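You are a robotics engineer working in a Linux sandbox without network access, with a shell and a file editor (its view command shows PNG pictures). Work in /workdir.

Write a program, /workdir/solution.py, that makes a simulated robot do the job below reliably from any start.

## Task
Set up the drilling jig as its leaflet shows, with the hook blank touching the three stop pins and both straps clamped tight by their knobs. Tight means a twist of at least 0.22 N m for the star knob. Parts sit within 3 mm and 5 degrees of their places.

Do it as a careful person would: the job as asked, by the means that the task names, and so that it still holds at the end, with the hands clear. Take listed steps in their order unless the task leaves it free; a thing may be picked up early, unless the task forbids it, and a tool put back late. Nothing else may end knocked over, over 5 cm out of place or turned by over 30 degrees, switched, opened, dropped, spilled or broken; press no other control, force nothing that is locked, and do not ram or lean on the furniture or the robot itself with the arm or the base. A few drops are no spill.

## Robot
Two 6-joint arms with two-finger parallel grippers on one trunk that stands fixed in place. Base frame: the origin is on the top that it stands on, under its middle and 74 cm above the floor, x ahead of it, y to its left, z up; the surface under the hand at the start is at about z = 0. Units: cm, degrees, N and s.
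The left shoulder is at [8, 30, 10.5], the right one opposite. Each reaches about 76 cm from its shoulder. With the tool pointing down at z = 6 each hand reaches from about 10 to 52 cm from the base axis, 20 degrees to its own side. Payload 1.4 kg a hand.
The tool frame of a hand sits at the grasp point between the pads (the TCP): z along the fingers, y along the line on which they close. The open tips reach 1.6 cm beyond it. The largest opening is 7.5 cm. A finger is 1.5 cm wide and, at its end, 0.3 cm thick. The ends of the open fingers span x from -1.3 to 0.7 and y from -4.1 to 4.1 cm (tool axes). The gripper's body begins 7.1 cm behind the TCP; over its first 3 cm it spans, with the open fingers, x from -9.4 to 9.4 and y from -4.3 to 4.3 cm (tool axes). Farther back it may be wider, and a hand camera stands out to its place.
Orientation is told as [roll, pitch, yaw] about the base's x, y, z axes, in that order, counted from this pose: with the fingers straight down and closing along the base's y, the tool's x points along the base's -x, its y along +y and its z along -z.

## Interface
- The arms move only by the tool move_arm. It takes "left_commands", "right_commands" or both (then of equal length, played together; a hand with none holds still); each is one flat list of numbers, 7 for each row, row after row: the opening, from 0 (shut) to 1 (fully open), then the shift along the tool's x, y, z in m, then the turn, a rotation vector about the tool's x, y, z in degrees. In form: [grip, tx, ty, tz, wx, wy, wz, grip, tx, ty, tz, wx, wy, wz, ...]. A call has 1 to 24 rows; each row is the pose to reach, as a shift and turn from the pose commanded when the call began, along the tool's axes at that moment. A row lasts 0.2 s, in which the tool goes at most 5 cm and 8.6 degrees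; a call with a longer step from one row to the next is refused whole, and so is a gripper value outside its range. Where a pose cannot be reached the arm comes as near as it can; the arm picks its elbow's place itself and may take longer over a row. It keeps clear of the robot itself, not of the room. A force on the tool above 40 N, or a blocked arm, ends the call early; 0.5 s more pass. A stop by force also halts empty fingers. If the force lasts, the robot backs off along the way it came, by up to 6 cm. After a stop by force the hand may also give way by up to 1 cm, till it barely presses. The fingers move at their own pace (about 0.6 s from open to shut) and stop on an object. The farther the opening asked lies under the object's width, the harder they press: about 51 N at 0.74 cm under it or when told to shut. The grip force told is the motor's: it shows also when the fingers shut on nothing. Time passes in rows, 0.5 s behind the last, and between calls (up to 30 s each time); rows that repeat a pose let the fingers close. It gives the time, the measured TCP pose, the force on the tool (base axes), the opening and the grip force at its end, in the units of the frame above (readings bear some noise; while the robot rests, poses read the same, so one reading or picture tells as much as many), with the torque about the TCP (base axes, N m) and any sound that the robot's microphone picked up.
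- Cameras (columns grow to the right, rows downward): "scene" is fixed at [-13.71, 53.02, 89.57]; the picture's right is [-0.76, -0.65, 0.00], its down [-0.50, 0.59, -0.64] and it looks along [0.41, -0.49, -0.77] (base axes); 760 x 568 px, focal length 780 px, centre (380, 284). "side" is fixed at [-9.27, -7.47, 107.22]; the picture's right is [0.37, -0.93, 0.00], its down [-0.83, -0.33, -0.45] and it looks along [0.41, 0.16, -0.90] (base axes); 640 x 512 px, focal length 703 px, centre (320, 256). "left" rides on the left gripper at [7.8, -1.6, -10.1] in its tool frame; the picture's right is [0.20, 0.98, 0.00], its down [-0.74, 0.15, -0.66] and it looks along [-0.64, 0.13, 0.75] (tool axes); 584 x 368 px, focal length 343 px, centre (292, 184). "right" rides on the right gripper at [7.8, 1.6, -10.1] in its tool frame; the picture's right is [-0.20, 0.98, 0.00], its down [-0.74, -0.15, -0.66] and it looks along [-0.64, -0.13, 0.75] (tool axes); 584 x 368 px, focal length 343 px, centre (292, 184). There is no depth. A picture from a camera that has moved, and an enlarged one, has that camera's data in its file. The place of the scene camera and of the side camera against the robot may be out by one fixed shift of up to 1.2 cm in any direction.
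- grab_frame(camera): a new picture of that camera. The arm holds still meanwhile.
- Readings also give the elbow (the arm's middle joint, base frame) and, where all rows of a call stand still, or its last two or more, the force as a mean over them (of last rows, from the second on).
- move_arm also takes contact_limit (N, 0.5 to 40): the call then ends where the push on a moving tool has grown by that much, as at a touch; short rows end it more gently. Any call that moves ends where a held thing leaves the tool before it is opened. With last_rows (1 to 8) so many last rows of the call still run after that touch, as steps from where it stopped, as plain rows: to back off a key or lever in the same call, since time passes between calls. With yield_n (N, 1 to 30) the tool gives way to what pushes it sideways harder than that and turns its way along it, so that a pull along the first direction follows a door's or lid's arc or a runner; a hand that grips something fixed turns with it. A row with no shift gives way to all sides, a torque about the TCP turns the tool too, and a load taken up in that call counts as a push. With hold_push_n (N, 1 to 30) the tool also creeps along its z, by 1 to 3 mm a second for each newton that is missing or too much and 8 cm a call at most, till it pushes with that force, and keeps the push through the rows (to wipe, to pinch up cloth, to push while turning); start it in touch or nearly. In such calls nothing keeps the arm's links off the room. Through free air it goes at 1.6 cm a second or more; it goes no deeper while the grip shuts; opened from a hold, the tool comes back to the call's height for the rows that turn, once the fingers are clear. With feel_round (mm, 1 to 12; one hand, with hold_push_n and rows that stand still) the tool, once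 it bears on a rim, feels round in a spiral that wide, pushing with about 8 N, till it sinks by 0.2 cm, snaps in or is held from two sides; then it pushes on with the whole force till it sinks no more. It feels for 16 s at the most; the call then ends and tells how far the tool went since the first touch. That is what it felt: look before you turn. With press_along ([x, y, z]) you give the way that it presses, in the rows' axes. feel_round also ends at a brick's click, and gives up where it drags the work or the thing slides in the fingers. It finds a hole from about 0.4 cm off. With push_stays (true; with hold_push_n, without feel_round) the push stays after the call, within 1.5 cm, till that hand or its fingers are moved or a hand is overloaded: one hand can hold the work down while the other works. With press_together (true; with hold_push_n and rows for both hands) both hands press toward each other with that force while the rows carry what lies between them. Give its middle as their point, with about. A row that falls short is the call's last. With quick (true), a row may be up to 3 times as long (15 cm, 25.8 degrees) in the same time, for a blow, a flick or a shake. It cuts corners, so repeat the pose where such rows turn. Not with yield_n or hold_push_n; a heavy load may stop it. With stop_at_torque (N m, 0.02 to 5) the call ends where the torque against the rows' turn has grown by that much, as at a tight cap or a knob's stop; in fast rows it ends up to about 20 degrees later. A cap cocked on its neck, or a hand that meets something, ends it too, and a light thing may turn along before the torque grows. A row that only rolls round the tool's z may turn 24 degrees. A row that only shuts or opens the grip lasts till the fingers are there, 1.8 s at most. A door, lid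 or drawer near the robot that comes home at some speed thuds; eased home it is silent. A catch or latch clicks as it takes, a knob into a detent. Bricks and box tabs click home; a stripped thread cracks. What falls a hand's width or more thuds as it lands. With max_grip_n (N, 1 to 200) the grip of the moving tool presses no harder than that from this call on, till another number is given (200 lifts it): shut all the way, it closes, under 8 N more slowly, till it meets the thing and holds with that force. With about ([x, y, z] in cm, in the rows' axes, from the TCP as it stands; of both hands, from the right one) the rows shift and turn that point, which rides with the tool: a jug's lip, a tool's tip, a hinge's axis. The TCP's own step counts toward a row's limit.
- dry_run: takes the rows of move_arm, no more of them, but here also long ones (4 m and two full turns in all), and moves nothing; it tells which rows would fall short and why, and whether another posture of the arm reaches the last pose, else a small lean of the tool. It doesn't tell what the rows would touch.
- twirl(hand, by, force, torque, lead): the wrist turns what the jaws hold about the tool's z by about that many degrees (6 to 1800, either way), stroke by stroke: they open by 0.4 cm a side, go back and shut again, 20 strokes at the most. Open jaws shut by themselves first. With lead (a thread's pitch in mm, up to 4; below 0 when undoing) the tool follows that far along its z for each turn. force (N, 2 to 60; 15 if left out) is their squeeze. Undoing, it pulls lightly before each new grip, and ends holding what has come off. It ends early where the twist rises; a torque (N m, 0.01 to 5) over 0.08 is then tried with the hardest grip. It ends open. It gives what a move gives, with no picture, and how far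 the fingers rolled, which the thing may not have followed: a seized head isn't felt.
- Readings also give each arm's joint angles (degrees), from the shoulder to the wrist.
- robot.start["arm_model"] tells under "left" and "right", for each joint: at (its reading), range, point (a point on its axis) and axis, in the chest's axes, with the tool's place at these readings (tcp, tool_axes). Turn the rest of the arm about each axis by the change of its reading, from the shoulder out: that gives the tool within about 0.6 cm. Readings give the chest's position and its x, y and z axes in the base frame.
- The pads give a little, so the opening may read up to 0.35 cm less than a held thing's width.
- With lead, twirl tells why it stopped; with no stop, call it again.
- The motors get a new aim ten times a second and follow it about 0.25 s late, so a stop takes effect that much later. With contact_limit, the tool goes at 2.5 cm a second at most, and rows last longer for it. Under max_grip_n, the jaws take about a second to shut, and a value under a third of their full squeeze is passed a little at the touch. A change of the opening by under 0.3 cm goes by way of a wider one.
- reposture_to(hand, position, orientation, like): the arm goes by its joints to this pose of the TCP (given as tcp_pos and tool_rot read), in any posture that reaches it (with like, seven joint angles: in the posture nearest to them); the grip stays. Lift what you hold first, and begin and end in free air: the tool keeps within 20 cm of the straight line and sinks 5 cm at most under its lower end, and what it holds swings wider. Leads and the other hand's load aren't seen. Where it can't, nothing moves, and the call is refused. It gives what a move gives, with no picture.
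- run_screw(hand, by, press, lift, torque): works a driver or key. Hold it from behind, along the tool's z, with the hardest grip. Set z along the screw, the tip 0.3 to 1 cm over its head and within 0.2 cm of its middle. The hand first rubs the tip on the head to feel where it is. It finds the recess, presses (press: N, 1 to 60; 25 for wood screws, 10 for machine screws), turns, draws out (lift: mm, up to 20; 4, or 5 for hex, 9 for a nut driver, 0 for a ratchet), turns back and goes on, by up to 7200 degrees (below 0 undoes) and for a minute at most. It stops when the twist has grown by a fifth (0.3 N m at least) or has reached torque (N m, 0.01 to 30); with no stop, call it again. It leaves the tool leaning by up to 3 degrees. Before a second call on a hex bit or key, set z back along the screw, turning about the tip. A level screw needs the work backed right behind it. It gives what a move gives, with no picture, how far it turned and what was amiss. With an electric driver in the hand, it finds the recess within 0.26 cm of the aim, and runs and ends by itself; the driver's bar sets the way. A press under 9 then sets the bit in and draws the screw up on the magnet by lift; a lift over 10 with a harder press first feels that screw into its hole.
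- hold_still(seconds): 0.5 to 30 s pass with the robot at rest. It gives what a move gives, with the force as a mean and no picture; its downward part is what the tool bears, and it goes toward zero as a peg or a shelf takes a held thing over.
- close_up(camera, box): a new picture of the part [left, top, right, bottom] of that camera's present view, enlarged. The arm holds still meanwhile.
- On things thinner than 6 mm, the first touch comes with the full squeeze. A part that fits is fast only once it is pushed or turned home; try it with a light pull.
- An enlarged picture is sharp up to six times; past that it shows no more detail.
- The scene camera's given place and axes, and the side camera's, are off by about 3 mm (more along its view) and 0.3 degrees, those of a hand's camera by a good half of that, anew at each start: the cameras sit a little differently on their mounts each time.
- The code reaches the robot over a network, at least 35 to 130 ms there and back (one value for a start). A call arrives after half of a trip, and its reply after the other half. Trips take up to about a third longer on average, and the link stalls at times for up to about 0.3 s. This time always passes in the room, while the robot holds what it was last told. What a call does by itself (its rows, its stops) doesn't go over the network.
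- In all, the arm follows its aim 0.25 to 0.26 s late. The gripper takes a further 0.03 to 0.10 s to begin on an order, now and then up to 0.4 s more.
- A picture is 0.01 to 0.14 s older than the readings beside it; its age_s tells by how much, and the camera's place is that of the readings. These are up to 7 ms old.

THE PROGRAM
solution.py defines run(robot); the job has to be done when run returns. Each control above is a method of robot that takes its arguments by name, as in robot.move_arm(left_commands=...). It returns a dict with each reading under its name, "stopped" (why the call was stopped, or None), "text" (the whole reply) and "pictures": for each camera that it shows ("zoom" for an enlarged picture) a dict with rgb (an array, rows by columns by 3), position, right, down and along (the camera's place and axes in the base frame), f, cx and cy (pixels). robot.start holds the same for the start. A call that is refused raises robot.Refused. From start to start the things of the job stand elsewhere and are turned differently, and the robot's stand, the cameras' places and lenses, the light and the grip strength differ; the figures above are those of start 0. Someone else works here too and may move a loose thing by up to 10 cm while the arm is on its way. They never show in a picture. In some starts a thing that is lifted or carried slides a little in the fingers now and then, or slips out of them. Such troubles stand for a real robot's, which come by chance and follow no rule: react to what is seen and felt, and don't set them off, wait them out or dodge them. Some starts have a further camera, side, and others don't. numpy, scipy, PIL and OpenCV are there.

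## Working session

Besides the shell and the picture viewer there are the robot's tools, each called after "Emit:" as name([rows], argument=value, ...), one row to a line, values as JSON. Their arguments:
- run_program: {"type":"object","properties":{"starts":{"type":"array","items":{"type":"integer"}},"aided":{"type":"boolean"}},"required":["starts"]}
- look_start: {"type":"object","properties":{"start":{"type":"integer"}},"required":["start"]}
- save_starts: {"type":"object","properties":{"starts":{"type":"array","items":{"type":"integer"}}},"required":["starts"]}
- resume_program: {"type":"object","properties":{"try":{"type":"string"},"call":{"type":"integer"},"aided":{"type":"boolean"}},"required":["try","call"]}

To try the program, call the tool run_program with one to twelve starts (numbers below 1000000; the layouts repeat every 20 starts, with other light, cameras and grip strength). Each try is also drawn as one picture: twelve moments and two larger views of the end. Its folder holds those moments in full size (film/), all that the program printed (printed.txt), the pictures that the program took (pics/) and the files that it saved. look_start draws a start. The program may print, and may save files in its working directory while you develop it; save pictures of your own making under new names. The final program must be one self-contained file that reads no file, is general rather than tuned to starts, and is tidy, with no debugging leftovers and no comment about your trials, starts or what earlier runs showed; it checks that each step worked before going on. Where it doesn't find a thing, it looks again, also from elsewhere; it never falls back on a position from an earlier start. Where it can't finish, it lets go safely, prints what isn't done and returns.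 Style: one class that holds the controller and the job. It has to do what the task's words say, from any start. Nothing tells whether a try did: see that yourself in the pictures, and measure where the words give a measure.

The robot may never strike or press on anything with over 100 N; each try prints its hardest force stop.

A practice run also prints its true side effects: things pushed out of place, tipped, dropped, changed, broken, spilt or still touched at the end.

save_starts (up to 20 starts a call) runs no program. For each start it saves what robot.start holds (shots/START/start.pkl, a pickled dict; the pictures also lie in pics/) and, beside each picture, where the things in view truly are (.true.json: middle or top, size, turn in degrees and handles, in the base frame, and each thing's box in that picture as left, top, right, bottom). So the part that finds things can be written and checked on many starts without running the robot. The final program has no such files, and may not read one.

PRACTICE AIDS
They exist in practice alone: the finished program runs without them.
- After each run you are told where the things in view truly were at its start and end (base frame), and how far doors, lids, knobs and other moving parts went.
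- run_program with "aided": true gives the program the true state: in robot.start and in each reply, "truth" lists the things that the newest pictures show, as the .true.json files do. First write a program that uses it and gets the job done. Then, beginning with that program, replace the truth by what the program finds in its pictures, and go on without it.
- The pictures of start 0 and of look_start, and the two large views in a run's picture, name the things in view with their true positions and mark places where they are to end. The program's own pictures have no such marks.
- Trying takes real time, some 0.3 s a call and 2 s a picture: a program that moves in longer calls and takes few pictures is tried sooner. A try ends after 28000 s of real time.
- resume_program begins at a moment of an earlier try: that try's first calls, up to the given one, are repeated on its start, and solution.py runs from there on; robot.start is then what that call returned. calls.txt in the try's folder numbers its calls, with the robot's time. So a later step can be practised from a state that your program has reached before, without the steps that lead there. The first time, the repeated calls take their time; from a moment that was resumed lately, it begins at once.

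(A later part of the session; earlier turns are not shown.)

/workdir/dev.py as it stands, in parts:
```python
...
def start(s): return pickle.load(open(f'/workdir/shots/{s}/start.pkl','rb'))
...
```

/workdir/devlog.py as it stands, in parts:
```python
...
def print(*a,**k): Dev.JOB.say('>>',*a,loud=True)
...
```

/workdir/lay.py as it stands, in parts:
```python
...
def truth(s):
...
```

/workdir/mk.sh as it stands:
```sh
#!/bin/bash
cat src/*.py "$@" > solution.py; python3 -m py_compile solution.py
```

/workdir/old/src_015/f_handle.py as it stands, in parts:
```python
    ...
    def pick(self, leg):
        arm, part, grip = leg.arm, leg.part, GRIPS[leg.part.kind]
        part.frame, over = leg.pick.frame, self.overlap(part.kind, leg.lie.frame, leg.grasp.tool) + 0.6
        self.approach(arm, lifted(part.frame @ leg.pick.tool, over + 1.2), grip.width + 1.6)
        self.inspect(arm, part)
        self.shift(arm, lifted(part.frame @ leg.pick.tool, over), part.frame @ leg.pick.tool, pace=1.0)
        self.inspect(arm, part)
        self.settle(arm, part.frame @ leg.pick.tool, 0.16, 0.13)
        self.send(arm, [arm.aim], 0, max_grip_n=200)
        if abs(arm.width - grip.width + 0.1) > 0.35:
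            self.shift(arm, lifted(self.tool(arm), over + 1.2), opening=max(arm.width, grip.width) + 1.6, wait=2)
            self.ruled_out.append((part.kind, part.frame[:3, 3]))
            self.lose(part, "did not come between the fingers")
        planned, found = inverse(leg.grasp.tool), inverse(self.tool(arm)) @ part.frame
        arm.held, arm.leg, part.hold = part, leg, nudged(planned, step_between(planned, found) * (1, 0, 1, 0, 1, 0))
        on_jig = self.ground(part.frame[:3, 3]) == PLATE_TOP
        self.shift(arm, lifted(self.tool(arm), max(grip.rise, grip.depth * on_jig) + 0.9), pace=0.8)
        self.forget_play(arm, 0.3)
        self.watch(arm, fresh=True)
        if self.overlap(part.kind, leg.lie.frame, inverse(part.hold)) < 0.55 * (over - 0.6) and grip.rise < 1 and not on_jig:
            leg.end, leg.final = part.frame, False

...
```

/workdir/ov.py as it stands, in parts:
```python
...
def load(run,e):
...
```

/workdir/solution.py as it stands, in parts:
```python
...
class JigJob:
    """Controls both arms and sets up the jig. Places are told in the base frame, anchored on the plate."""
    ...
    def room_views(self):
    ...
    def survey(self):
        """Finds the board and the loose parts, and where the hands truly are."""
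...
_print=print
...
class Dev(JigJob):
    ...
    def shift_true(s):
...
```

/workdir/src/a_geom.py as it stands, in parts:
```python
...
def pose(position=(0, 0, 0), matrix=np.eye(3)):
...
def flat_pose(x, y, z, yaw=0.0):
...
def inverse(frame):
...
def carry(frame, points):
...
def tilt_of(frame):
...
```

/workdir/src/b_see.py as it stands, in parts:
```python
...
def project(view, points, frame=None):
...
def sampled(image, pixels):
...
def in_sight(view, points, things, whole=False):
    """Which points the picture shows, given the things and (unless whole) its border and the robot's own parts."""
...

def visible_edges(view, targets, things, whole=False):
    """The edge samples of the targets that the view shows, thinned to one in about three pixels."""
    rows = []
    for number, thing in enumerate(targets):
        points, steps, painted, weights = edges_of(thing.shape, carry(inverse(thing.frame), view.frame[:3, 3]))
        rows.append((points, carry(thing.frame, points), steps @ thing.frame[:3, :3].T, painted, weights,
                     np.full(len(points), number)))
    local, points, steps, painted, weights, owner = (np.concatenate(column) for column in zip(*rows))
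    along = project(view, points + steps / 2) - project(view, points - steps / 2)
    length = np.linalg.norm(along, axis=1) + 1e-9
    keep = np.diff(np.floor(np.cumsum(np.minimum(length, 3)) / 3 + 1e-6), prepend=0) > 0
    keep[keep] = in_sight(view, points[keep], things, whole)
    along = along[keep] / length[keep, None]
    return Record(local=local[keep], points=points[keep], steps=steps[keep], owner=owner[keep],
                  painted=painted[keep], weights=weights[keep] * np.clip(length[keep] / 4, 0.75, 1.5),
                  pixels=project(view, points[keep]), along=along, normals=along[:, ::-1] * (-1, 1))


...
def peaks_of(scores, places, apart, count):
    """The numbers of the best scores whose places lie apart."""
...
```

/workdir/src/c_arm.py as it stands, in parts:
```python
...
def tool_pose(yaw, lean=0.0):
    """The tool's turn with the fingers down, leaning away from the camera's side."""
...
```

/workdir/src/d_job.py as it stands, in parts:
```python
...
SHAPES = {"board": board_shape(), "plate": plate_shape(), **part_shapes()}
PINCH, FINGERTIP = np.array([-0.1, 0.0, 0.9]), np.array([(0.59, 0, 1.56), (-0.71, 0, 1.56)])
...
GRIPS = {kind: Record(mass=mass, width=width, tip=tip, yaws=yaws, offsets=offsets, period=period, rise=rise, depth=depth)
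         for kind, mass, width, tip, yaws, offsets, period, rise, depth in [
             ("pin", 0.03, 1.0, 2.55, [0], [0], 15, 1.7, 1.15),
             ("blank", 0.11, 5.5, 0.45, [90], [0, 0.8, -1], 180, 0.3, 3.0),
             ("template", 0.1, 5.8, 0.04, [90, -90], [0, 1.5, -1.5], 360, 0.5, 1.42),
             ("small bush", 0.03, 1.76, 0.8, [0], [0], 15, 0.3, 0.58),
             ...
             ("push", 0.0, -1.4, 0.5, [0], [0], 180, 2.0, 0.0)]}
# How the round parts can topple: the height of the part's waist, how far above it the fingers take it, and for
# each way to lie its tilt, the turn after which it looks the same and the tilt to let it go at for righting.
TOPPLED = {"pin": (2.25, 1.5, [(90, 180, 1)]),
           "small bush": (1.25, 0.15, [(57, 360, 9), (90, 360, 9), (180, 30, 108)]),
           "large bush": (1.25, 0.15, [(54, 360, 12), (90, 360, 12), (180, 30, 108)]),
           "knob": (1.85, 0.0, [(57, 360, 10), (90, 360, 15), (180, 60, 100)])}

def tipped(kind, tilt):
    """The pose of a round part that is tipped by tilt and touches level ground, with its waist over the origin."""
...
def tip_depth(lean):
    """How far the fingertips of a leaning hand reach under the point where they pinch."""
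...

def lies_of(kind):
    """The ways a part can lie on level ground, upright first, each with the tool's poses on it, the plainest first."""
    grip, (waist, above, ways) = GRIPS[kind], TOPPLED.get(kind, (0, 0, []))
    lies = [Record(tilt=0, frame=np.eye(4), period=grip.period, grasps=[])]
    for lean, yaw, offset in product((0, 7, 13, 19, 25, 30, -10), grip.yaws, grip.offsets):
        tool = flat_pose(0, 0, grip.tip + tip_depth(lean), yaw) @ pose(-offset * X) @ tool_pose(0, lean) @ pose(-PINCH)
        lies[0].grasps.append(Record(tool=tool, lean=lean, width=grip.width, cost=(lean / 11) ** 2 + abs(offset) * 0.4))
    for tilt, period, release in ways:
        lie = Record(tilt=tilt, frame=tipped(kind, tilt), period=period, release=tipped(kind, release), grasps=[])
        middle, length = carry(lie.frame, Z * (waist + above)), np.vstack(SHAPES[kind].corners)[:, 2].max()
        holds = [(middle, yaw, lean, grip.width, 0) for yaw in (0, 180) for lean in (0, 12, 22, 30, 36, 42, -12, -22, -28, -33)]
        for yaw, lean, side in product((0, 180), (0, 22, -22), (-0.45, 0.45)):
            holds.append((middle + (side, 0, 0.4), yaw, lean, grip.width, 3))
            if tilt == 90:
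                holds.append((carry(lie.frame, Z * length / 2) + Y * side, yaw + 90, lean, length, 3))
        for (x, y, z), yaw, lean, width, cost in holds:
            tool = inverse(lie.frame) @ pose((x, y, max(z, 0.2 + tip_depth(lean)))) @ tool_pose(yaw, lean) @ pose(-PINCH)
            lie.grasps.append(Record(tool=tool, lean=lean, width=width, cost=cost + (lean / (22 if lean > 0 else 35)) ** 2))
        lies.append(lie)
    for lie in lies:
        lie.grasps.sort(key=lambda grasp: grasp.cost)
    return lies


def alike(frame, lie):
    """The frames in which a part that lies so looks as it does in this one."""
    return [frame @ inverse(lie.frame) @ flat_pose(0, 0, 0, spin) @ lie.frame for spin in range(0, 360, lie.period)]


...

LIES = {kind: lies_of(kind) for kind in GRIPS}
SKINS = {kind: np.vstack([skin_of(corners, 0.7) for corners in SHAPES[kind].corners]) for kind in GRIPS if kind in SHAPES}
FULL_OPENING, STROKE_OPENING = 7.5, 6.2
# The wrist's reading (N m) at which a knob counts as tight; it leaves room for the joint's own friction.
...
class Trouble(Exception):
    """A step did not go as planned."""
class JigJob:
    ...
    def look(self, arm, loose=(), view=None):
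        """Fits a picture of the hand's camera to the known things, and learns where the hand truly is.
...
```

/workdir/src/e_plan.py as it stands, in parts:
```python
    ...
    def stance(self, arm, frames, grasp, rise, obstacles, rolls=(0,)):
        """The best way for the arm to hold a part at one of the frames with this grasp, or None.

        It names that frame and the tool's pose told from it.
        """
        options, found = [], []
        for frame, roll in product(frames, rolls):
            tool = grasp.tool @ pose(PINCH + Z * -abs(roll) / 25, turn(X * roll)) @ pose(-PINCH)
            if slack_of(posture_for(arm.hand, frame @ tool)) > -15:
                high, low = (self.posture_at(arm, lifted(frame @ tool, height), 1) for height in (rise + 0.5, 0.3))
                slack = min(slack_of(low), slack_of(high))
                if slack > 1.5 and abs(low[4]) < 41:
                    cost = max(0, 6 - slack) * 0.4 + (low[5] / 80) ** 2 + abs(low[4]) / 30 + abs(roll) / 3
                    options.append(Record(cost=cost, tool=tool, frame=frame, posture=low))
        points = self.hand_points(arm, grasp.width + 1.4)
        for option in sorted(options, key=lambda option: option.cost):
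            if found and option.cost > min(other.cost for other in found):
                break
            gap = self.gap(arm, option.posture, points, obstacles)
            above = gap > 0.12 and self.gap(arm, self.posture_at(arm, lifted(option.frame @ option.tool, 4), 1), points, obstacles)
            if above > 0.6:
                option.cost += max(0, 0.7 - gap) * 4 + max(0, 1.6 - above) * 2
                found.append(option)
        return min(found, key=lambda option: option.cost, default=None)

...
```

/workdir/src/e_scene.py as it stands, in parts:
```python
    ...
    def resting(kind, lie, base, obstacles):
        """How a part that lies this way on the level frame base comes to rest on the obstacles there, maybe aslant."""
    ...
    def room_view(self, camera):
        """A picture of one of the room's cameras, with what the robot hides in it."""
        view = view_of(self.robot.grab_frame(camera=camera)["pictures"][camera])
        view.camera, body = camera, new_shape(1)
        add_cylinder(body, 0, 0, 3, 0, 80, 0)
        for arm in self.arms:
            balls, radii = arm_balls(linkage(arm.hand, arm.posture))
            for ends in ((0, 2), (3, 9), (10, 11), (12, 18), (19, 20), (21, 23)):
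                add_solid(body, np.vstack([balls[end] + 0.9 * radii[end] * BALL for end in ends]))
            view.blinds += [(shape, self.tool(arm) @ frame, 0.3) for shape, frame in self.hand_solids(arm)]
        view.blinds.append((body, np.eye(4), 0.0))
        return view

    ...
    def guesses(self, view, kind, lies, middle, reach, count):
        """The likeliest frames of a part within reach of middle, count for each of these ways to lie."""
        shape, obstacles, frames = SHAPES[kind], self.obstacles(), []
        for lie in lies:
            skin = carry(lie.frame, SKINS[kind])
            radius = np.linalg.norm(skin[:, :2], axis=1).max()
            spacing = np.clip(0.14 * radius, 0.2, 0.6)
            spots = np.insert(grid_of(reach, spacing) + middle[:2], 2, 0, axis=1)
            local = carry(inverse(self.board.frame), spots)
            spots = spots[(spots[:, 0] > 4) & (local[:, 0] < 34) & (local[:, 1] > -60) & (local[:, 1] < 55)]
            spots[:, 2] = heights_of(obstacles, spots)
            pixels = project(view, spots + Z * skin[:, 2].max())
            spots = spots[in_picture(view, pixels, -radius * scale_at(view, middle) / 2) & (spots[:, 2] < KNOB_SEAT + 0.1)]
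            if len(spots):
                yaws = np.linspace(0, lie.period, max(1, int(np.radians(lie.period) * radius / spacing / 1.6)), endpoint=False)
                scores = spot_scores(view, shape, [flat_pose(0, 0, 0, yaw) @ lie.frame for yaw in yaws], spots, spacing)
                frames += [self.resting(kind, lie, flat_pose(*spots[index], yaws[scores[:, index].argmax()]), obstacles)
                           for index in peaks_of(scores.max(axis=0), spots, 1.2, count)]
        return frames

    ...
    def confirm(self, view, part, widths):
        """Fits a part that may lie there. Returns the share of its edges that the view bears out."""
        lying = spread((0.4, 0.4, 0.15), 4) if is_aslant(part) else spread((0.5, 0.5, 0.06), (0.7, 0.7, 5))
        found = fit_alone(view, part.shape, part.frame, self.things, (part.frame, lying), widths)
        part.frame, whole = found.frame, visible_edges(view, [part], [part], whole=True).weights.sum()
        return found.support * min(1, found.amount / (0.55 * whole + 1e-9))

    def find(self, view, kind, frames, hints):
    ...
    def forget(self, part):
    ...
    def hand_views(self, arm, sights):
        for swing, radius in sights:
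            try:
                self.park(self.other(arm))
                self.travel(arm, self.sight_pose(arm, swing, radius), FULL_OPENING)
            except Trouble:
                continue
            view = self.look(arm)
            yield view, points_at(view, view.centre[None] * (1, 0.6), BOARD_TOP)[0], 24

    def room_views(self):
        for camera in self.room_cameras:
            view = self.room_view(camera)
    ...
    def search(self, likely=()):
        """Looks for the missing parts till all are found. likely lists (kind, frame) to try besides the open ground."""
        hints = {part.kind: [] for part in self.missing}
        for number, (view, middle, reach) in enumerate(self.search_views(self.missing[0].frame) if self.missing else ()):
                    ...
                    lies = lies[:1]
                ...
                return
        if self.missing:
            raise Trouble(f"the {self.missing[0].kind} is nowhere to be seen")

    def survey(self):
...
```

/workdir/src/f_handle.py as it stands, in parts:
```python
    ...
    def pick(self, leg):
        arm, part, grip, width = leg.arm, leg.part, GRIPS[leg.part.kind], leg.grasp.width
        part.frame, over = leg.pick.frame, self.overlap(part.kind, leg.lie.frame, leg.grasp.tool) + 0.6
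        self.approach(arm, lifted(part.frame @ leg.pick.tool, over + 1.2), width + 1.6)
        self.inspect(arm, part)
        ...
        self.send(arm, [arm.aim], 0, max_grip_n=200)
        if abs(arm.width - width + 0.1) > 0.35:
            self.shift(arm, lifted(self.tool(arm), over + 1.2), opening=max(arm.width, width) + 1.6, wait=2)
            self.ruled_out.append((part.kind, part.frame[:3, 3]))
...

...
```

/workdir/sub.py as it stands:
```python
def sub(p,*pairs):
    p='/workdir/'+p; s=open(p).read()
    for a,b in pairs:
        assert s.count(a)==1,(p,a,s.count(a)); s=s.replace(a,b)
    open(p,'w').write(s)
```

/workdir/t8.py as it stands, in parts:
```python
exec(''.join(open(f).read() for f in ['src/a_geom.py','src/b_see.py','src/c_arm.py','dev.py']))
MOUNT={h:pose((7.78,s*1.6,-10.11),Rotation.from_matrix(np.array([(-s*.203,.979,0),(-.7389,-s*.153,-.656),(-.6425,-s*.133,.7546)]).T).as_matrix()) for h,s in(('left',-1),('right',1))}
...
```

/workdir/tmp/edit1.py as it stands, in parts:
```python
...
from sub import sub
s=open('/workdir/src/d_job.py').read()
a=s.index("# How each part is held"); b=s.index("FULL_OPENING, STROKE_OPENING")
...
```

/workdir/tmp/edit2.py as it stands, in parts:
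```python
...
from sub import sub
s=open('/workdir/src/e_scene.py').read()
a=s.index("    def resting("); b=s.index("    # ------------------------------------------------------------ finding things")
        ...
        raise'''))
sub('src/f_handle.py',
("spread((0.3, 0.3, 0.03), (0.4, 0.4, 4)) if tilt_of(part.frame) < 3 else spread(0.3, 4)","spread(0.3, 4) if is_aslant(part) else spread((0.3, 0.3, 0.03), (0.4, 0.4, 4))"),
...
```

```bash
cd /workdir && python3 - <<'E'
from sub import sub
s=open('src/d_job.py').read()
a=s.index('def lies_of(kind):'); b=s.index('def alike(')
s=s[:a]+'''def upright_grasps(grip):
    for lean, yaw, offset in product((0, 7, 13, 19, 25, 30, -10), grip.yaws, grip.offsets):
        tool = flat_pose(0, 0, grip.tip + tip_depth(lean), yaw) @ pose(-offset * X) @ tool_pose(0, lean) @ pose(-PINCH)
        yield Record(tool=tool, lean=lean, width=grip.width, opening=grip.width + 1.6, cost=(lean / 11) ** 2 + abs(offset) * 0.4)


def toppled_grasps(kind, frame):
    """Grasps across the part's axis, and makeshift ones from all round for a part that lies against something."""
    outline, middle = carry(frame, np.vstack([SKINS[kind], SHAPES[kind].points])), carry(frame, Z * sum(TOPPLED[kind][:2]))
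    for yaw, lean, aside in [*product((0, 180), (0, 12, 22, 30, 36, 42, -12, -22, -28, -33), [0]),
                             *product(range(0, 360, 30), (0, 22), (-0.45, 0.45))]:
        base = flat_pose(*middle[:2], 0, yaw) @ pose(X * aside)
        x, y, _ = carry(inverse(base), outline).T
        low, high, height = y[abs(x) < 0.7].min(), y[abs(x) < 0.7].max(), max(middle[2] + abs(aside), 0.2 + tip_depth(lean))
        tool = inverse(frame) @ base @ pose((0, (low + high) / 2, height)) @ tool_pose(0, lean) @ pose(-PINCH)
        width = high - low if yaw % 180 else GRIPS[kind].width
        yield Record(tool=tool, lean=lean, width=width, opening=width + (1.0 if aside else 1.6),
                     cost=(lean / (22 if lean > 0 else 35)) ** 2 + 5 * bool(aside) + 4 * bool(yaw % 90))


def lies_of(kind):
    """The ways a part can lie on level ground, upright first, each with the tool's poses on it, the plainest first."""
    lies = [Record(tilt=0, frame=np.eye(4), period=GRIPS[kind].period, grasps=upright_grasps(GRIPS[kind]))]
    for tilt, period, release in TOPPLED[kind][2] if kind in TOPPLED else []:
        frame = tipped(kind, tilt)
        lies.append(Record(tilt=tilt, frame=frame, period=period, release=tipped(kind, release), grasps=toppled_grasps(kind, frame)))
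    for lie in lies:
        lie.grasps = sorted(lie.grasps, key=lambda grasp: grasp.cost)
    return lies


'''+s[b:]
open('src/d_job.py','w').write(s)
sub('src/d_job.py',("""LIES = {kind: lies_of(kind) for kind in GRIPS}
""",""),("FULL_OPENING, STROKE_OPENING =","LIES = {kind: lies_of(kind) for kind in GRIPS}\nFULL_OPENING, STROKE_OPENING ="),
("(57, 360, 10), (90, 360, 15)","(60, 360, 10), (90, 360, 15)"),
("""# How the round parts can topple""","""# The least and the most that each part shows of brightness, of red over green and of green over blue.
COLOURS = {"pin": [(-0.25, -0.25, -0.2), (0.2, 0.2, 0.3)], "blank": [(-0.05, -0.1, 0.05), (1, 0.25, 0.4)],
           "template": [(-1, 0.35, 0.35), (1, 0.9, 2)], "small bush": [(-1, -0.3, -0.2), (-0.12, 0.3, 0.15)],
           "large bush": [(-1, -0.1, 0.4), (1, 0.5, 2)], "block": [(-0.3, -0.3, -0.25), (0.2, 0.1, 0.1)],
           "strap": [(-1, -0.3, -0.2), (0, 0.1, 0.1)], "knob": [(-1, 0.45, -0.2), (1, 2, 0.3)]}
# How the round parts can topple"""))
sub('src/e_plan.py',("grasp.width + 1.4)","grasp.opening - 0.2)"))
sub('src/f_handle.py',("arm, part, grip, width = leg.arm, leg.part, GRIPS[leg.part.kind], leg.grasp.width","arm, part, grip = leg.arm, leg.part, GRIPS[leg.part.kind]"),
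("over + 1.2), width + 1.6)","over + 1.2), leg.grasp.opening)"),("abs(arm.width - width + 0.1)","abs(arm.width - leg.grasp.width + 0.1)"),
("opening=max(arm.width, width) + 1.6","opening=max(arm.width + 1, leg.grasp.opening)"))
sub('src/b_see.py',("""def visible_edges(""","""def likeness(view, points, bounds):
    \"\"\"How well the picture's colour at each point keeps within the bounds, from 0.4 to 1.\"\"\"
    grey, red, green, blue = sampled(view.tones, project(view, points)).T
    colours = np.c_[(grey - np.median(view.tones[::8, ::8, 0])) / 2.5, red - green, green - blue]
    return 0.4 + 0.6 * np.exp(-0.5 * (((colours - np.clip(colours, *bounds)) / 0.12) ** 2).sum(axis=1))


def visible_edges("""))
sub('src/e_scene.py',("0.9 * radii[end]","1.15 * radii[end]"),
("""                frames += [self.resting(kind, lie, flat_pose(*spots[index], yaws[scores[:, index].argmax()]), obstacles)
                           for index in peaks_of(scores.max(axis=0), spots, 1.2, count)]
""","""                suits = np.mean([likeness(view, spots + Z * skin[:, 2].max() * 0.6 + radius / 4 * aside, COLOURS[kind])
                                 for aside in (X, -X, Y, -Y)], axis=0)
                frames += [self.resting(kind, lie, flat_pose(*spots[index], yaws[scores[:, index].argmax()]), obstacles)
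                           for index in peaks_of(scores.max(axis=0) * suits, spots, 1.2, count)]
"""),
("""        return found.support * min(1, found.amount / (0.55 * whole + 1e-9))
""","""        inside = carry(part.frame, 0.8 * SKINS[part.kind] + 0.2 * SKINS[part.kind].mean(axis=0))
        inside = inside[in_sight(view, inside, self.things)]
        suits = np.percentile(likeness(view, inside, COLOURS[part.kind]), 40) if len(inside) else 0
        return found.support * min(1, found.amount / (0.55 * whole + 1e-9)) * suits
"""),
("Returns the share of its edges that the view bears out.","Returns how far the view bears out its edges and its colour."),
("""            view = self.look(arm)
            yield view,""","""            view = self.look(arm)
            for thing in self.things[2:]:
                if view.sure and not thing.placed and thing.shown > 15 and thing.support < 0.15:
                    self.forget(thing)
            yield view,"""),
("hints = {part.kind: [] for part in self.missing}","hints = {kind: [] for kind in COLOURS}"),
("""        if self.missing:
            raise Trouble(f"the {self.missing[0].kind} is nowhere to be seen")
""","""        if self.missing and self.ruled_out:
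            self.ruled_out = []
            self.search(likely)
        elif self.missing:
            raise Trouble(f"the {self.missing[0].kind} is nowhere to be seen")
"""))
E
./mk.sh devlog.py; cat t20.py; ls t*.py; (python3 t21.py 100 8 pin "large bush" > tmp/m1.txt 2>&1 & python3 t21.py 200 8 "small bush" > tmp/m2.txt 2>&1; wait); cut -c1-220 tmp/m1.txt tmp/m2.txt
```

```text
# replay the candidate search on a saved view (no zoom): t20.py RUN pic kind x y
import sys,time
args=sys.argv[1:]; sys.argv=['x']
exec(open('ov.py').read().split("if __name__")[0])
run=args[0]; L=pickle.load(open(f'/workdir/runs/{run}/log.pkl','rb')); kind=args[1]; last=np.r_[float(args[2]),float(args[3]),0]
for n in args[4:]:
    e=[e for e in L if e['pic']==int(n)][-1]; v,T=load(run,e); v.camera='x'
    j=JigJob.__new__(JigJob); j.arms=[]; j.lay_out(T[0].frame); j.things=T; j.board,j.plate=T[:2]
    t0=time.time(); mark_known(v,T); near=j.guesses(v,kind,LIES[kind],last,7,4); j.mask_known(v)
    wide=j.guesses(v,kind,LIES[kind],points_at(v,v.centre[None]*(1,.6),1.2)[0] if e['hand'] else T[0].frame[:3,3],24 if e['hand'] else 62,6)
    P=[]
    for i,f in enumerate(near+wide):
        p=j.new_part(kind,f); p.support=j.confirm(v,p,(3,1.5,.8)); p.src='n' if i<len(near) else 'w'; P.append(p)
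    print(n,e['hand'],'%.1fs'%(time.time()-t0),' | '.join('%s %.2f %s t%.0f'%(p.src,p.support,carry(p.frame,SKINS[kind].max(0)*Z/2).round(1),tilt_of(p.frame)) for p in sorted(P,key=lambda p:-p.support)[:5]))
t1.py
t10.py
t11.py
t12.py
t13.py
t14.py
t15.py
t16.py
t17.py
t18.py
t19.py
t2.py
t20.py
t21.py
t22.py
t23.py
t24.py
t3.py
t4.py
t5.py
t6.py
t7.py
t8.py
t9.py
101 pin [23. 16.  1.] 90>90 l 0>0 c2.4 | 90>1 l -33>56 c4.6 7s
102 pin [19. 10.  0.] 90>90 l -12>12 c2.2 | 90>1 l -33>56 c3.6 7s
103 pin [ 41. -38.   1.] 90>90 r 0>0 c2.2 | 90>1 r 42>47 c6.4 6s
104 pin [24. 27.  1.] 90>1 l 42>47 c8.2 1s
105 pin [36. 13.  3.] 90>1 l -33>56 c3.5 1s
106 pin [ 41. -11.   3.] 90>1 r 42>47 c8.2 1s
107 pin [19. 37.  0.] 90>90 l -12>12 c2.0 | 90>1 l -33>56 c3.2 4s
108 pin [39. 31.  1.] 90>90 l 0>0 c8.2 | 90>1 l -33>56 c4.0 4s
109 large bush [24. 32.  1.] 90>90 l 0>0 c6.0 | 90>12 l -28>50 c2.5 5s
110 large bush [20. 38.  0.] FAIL plan the large bush lies where no hand can take it180 3s
111 large bush [27. 30.  1.] 54>12 l 0>42 c14.4 6s
112 large bush [36. 19.  3.] 54>12 l 0>42 c2.4 2s
113 large bush [34.  9.  3.] 54>12 l 0>42 c1.4 2s
114 large bush [23. 19.  1.] 180>180 l 22>22 c9.2 | 180>108 l -28>44 c2.4 | 90>12 l -28>50 c4.3 10s
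115 large bush [18. 16.  1.] 180>108 l 36>36 c5.4 | 90>12 l -33>45 c4.4 4s
116 large bush [38. 17.  1.] 54>12 l 22>20 c8.1 1s
201 small bush [20.  9.  0.] 180>180 r 0>0 c9.0 | 180>108 r -28>44 c3.0 | 90>9 l 42>39 c9.5 14s
202 small bush [35.  1.  1.] 90>90 l 0>0 c9.4 | 90>9 r -28>53 c3.8 5s
203 small bush [15. 21.  0.] FAIL plan the small bush lies where no hand can take it180 5s
204 small bush [ 20. -12.   0.] 90>90 r 0>0 c7.2 | 90>9 l -28>53 c2.8 11s
205 small bush [24.  5.  1.] 180>108 l 36>36 c5.4 | 90>90 l 0>0 c1.2 | 90>9 r -33>48 c2.8 15s
206 small bush [20. 25.  0.] 180>180 l 0>0 c8.0 | 180>108 l -28>44 c3.1 | 90>90 l 0>0 c3.2 | 90>9 l -33>48 c2.4 15s
207 small bush [22. 10.  1.] 57>9 l 0>48 c7.7 2s
208 small bush [ 37. -13.   1.] FAIL plan the small bush lies where no hand can take it180 6s
```

```bash
cd /workdir && ls shots | wc -l; cat > t25.py <<'E'
# offline survey on saved starts (first room views only)
import sys,pickle
from lay import truth
exec(open('solution.py').read())
K={'hook blank':'blank','small drill bush':'small bush','large drill bush':'large bush','heel block':'block'}
class Still:
    class Refused(Exception): pass
    def __init__(s,k): s.start=pickle.load(open(f'/workdir/shots/{k}/start.pkl','rb')); s.start['truth']=truth(k)
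    def grab_frame(s,camera): return dict(pictures=s.start['pictures'])
    def close_up(s,camera,box):
        p=dict(s.start['pictures'][camera]); l,t,r,b=box; z=p['rgb'].shape[1]/(r-l)
        p.update(rgb=cv2.warpAffine(p['rgb'],np.array([[z,0,(.5-l)*z-.5],[0,z,(.5-t)*z-.5]]),p['rgb'].shape[1::-1],flags=cv2.INTER_CUBIC),f=p['f']*z,cx=(p['cx']-l)*z,cy=(p['cy']-t)*z); return dict(pictures={'zoom':p})
    def move_arm(s,**k): raise StopIteration
JigJob.search_views=lambda s,last: s.room_views()
for k in sys.argv[1:]:
    j=Dev(Still(int(k))); j.SUM=[]
    try: j.survey()
    except Trouble: pass
    out=[]
    for t in j.things[10:]:
        d=min(np.linalg.norm(np.array(x['centre'][:2])-j.shift_true()-t.frame[:2,3]) for x in j.robot.truth if K.get(x['name'])==t.kind)
        out.append('%s %.2f%s'%(t.kind[:3],d,' BAD' if d>.8 else ''))
    C=[l.split()[2:] for l in j.TEXT if 'confirm' in l]
    _print(k,len(j.room_cameras),*out,'MISSING' if j.missing else '',*[m.kind for m in j.missing],'| zooms',len(C),' '.join(c[1 if c[1]!='bush' else 2][1:] for c in C),flush=True)
E
(python3 t25.py $(seq 0 9) > tmp/m1.txt 2>&1 & python3 t25.py $(seq 10 19) > tmp/m2.txt 2>&1; wait); cut -c1-220 tmp/m1.txt tmp/m2.txt
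```

```text
20
Traceback (most recent call last):
  File "/workdir/t25.py", line 17, in <module>
    try: j.survey()
         ~~~~~~~~^^
  File "<string>", line 1495, in survey
  File "<string>", line 1463, in search
  File "<string>", line 1350, in guesses
  File "<string>", line 335, in likeness
  File "<string>", line 319, in sampled
cv2.error: OpenCV(4.12.0) /io/opencv/modules/imgproc/src/imgwarp.cpp:1713: error: (-215:Assertion failed) dst.cols < SHRT_MAX && dst.rows < SHRT_MAX && src.cols < SHRT_MAX && src.rows < SHRT_MAX in function 'remap'

Traceback (most recent call last):
  File "/workdir/t25.py", line 17, in <module>
    try: j.survey()
         ~~~~~~~~^^
  File "<string>", line 1495, in survey
  File "<string>", line 1463, in search
  File "<string>", line 1350, in guesses
  File "<string>", line 335, in likeness
  File "<string>", line 319, in sampled
cv2.error: OpenCV(4.12.0) /io/opencv/modules/imgproc/src/imgwarp.cpp:1713: error: (-215:Assertion failed) dst.cols < SHRT_MAX && dst.rows < SHRT_MAX && src.cols < SHRT_MAX && src.rows < SHRT_MAX in function 'remap'
```

```bash
cd /workdir && python3 - <<'E'
from sub import sub
sub('src/b_see.py',("""    grey, red, green, blue = sampled(view.tones, project(view, points)).T
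""","""    columns, rows = np.clip(project(view, points).round().astype(int), 0, view.size - 1).T
    grey, red, green, blue = view.tones[rows, columns].T
"""))
E
./mk.sh devlog.py; time (python3 t25.py $(seq 0 9) > tmp/m1.txt 2>&1 & python3 t25.py $(seq 10 19) > tmp/m2.txt 2>&1; wait); cut -c1-220 tmp/m1.txt tmp/m2.txt
```

```text
0 2 bla 0.10 blo 0.09 lar 0.07 MISSING block small bush | zooms 24 .87 .39 .31 .28 .25 .39 .31 .28 .25 .68 .45 .26 .21 .28 .54 .37 .36 .54 .37 .36 .58 .50 .36 .33
1 2 bla 0.06 blo 0.13 MISSING block large bush small bush | zooms 24 .82 .34 .28 .31 .16 .34 .28 .31 .16 .42 .50 .20 .21 .18 .51 .44 .34 .39 .51 .44 .34 .39 .58 .52
2 2 bla 0.08 MISSING block block large bush small bush | zooms 22 .80 .25 .25 .43 .23 .40 .20 .18 .22 .44 .38 .19 .12 .44 .38 .19 .12 .39 .43 .17 .18 .22
3 2 bla 0.03 MISSING block block large bush small bush | zooms 18 .82 .39 .39 .47 .19 .24 .26 .40 .45 .30 .26 .40 .45 .30 .26 .26 .56 .23
4 2 bla 0.06 MISSING block block large bush small bush | zooms 14 .77 .77 .77 .33 .33 .33 .33 .39 .15 .20 .44 .41 .28 .18
5 2 bla 0.04 MISSING block block large bush small bush | zooms 19 .88 .50 .32 .55 .33 .17 .42 .29 .24 .43 .42 .29 .24 .43 .55 .20 .21 .17 .20
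6 2 bla 0.07 MISSING block block large bush small bush | zooms 23 .76 .33 .30 .24 .24 .33 .30 .24 .24 .46 .29 .30 .38 .26 .20 .29 .32 .32 .40 .35 .20 .16 .13
7 2 bla 0.15 blo 0.23 lar 0.05 MISSING block small bush | zooms 10 .87 .57 .57 .76 .52 .17 .23 .25 .26 .13
8 2 bla 0.12 blo 0.13 MISSING block large bush small bush | zooms 20 .78 .46 .43 .42 .43 .42 .46 .46 .20 .15 .64 .32 .17 .19 .64 .32 .17 .19 .49 .18
9 2 bla 0.10 MISSING block block large bush small bush | zooms 27 .84 .30 .28 .17 .11 .30 .28 .17 .11 .40 .39 .17 .17 .20 .24 .27 .25 .18 .24 .27 .25 .18 .38 .46 .16 .21 .24
10 2 bla 0.12 MISSING block block large bush small bush | zooms 30 .76 .35 .28 .34 .22 .35 .28 .34 .22 .41 .41 .40 .41 .23 .26 .19 .44 .38 .25 .30 .44 .38 .25 .30 .45 .21 .29 .20 .13 .13
11 2 bla 0.07 MISSING block block large bush small bush | zooms 18 .76 .31 .17 .18 .16 .31 .17 .18 .16 .57 .39 .21 .23 .19 .25 .21 .54 .24
12 2 bla 0.03 MISSING block block large bush small bush | zooms 24 .52 .39 .41 .33 .33 .39 .41 .33 .33 .47 .25 .19 .25 .54 .42 .19 .30 .33 .30 .33 .41 .18 .14 .14
13 2 bla 0.09 blo 0.06 MISSING block large bush small bush | zooms 22 .83 .31 .31 .38 .35 .51 .40 .23 .23 .54 .44 .26 .32 .54 .44 .26 .32 .56 .23 .19 .20 .23
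14 2 bla 0.11 MISSING block block large bush small bush | zooms 22 .48 .35 .21 .17 .20 .19 .13 .20 .82 .42 .35 .37 .28 .42 .35 .37 .28 .46 .58 .22 .25 .30
15 2 bla 0.07 blo 0.10 MISSING block large bush small bush | zooms 20 .78 .33 .39 .24 .33 .39 .24 .50 .28 .56 .45 .16 .19 .56 .42 .30 .56 .42 .30 .68
16 2 bla 0.11 MISSING block block large bush small bush | zooms 21 .70 .31 .38 .19 .26 .38 .19 .26 .37 .22 .44 .20 .22 .18 .39 .39 .61 .61 .34 .31 .27
17 2 bla 0.05 blo 0.20 sma 0.13 MISSING block large bush | zooms 22 .83 .44 .44 .66 .59 .24 .34 .26 .52 .38 .25 .26 .52 .38 .25 .26 .28 .20 .54 .24 .27 .26
18 2 bla 0.13 blo 0.14 sma 0.16 MISSING block large bush | zooms 27 .78 .46 .39 .35 .39 .24 .39 .35 .39 .24 .55 .53 .22 .21 .14 .55 .55 .36 .30 .54 .56 .36 .30 .60 .18 .17 .19
19 2 bla 0.06 sma 0.06 MISSING block block large bush | zooms 25 .86 .43 .37 .16 .43 .37 .16 .48 .21 .57 .28 .23 .24 .40 .30 .24 .25 .40 .30 .24 .25 .57 .25 .21 .20
real	8m5.337s
user	15m2.969s
sys	0m18.398s
```

```bash
cd /workdir && cat > t26.py <<'E'
import sys; sys.argv=sys.argv[:1]
exec(open('ov.py').read().split("if __name__")[0])
import re
R={}
for run in sorted(glob.glob('/workdir/runs/01[01456]_*')):
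  run=os.path.basename(run)
  try: L=pickle.load(open(f'/workdir/runs/{run}/log.pkl','rb')); TR=[l for l in open(f'/workdir/runs/{run}/trace.txt') if ' confirm ' in l]
  except Exception: continue
  E=[e for e in L if e['tag']=='confirm']
  for e,l in zip(E,TR):
    m=re.search(r'confirm ([a-z ]+) ([\d.]+) .*?\[([-\d.]+) ([-\d.]+) ([-\d.]+)\].*true\[([-\d.]+) ([-\d.]+)\]',l)
    if not m: continue
    sup=float(m[2]); d=np.hypot(float(m[3])-float(m[6]),float(m[4])-float(m[7]))
    if sup<.45: continue
    v,T=load(run,e); p=T[-1]; good=d<(.6 if tilt_of(p.frame)<20 or tilt_of(p.frame)>160 else 1.9)
    S=carry(p.frame,.8*SKINS[p.kind]+.2*SKINS[p.kind].mean(0)); S=S[in_sight(v,S,T[:-1])]
    if len(S): R.setdefault((p.kind,good),[]).append((np.percentile(likeness(v,S,COLOURS[p.kind]),40),sup))
for k in sorted(R):
    a=np.array(R[k]); print(k,len(a),'suits',np.percentile(a[:,0],[0,5,20,50,90]).round(2),'product',np.percentile(a.prod(1),[0,10,50,90,100]).round(2))
E
python3 t26.py; python3 t20.py 016_start12 "large bush" 31 28 23 44 47
```

```text
('blank', np.False_) 19 suits [0.56 0.57 0.58 1.   1.  ] product [0.26 0.26 0.57 0.69 0.71]
('blank', np.True_) 46 suits [0.75 0.75 1.   1.   1.  ] product [0.49 0.51 0.91 0.95 0.96]
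('block', np.False_) 3 suits [0.96 0.96 0.97 1.   1.  ] product [0.53 0.53 0.57 0.57 0.57]
('block', np.True_) 62 suits [0.93 0.94 1.   1.   1.  ] product [0.7  0.76 0.86 0.9  0.91]
('knob', np.False_) 5 suits [0.4  0.52 0.88 1.   1.  ] product [0.26 0.34 0.59 0.65 0.66]
('knob', np.True_) 42 suits [1. 1. 1. 1. 1.] product [0.45 0.47 0.6  0.84 0.88]
('large bush', np.False_) 8 suits [0.4  0.4  0.4  0.4  0.57] product [0.18 0.18 0.2  0.35 0.43]
('large bush', np.True_) 63 suits [0.4  0.68 1.   1.   1.  ] product [0.23 0.45 0.65 0.85 0.91]
('pin', np.False_) 22 suits [0.42 0.51 0.86 1.   1.  ] product [0.2  0.3  0.53 0.81 0.93]
('pin', np.True_) 13 suits [0.98 0.99 1.   1.   1.  ] product [0.6  0.63 0.69 0.77 0.82]
('small bush', np.False_) 12 suits [0.84 0.93 1.   1.   1.  ] product [0.4  0.45 0.51 0.84 0.85]
('small bush', np.True_) 71 suits [1. 1. 1. 1. 1.] product [0.45 0.48 0.76 0.85 0.9 ]
23 None 22.5s w 0.78 [ 18.6 -42.1   1.1] t90 | w 0.77 [ 18.6 -41.4   1.1] t90 | w 0.76 [ 18.8 -41.9   1.1] t54 | w 0.73 [ 18.3 -40.7   2. ] t29 | w 0.69 [ 18.6 -41.7   0.9] t0
44 left 11.4s n 0.28 [34.1 26.7  2.3] t55 | w 0.27 [34.1 26.7  2.3] t56 | w 0.26 [36.8 25.2  3.7] t180 | n 0.25 [34.7 24.6  2.3] t90 | w 0.25 [34.7 24.6  2.3] t90
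47 None 18.0s n 0.33 [37.1 32.6  3.7] t0 | n 0.30 [30.4 25.1  2.3] t58 | w 0.29 [30.6 25.   2.3] t58 | n 0.28 [33.7 26.6  2.1] t0 | n 0.27 [33.8 26.8  2.2] t180
```

```bash
cd /workdir && python3 - <<'E'
from sub import sub
sub('src/d_job.py',('"blank": [(-0.05, -0.1, 0.05), (1, 0.25, 0.4)]','"blank": [(-0.15, -0.1, 0), (1, 0.25, 0.4)]'))
E
./mk.sh devlog.py; python3 mock.py 3 | cut -c1-200
```

```text
271|103|636s >> The jig is set up.
3 cpu 20  pin:l0 pin:l0 pin:l0 bla:l0 push push tem:l0 push push sma:r19 lar:l0 blo:l13 blo:r0l0 str:l7 str:l13 push push kno:r0l0 screw:True kno:r0l0 screw:True screw:True
```

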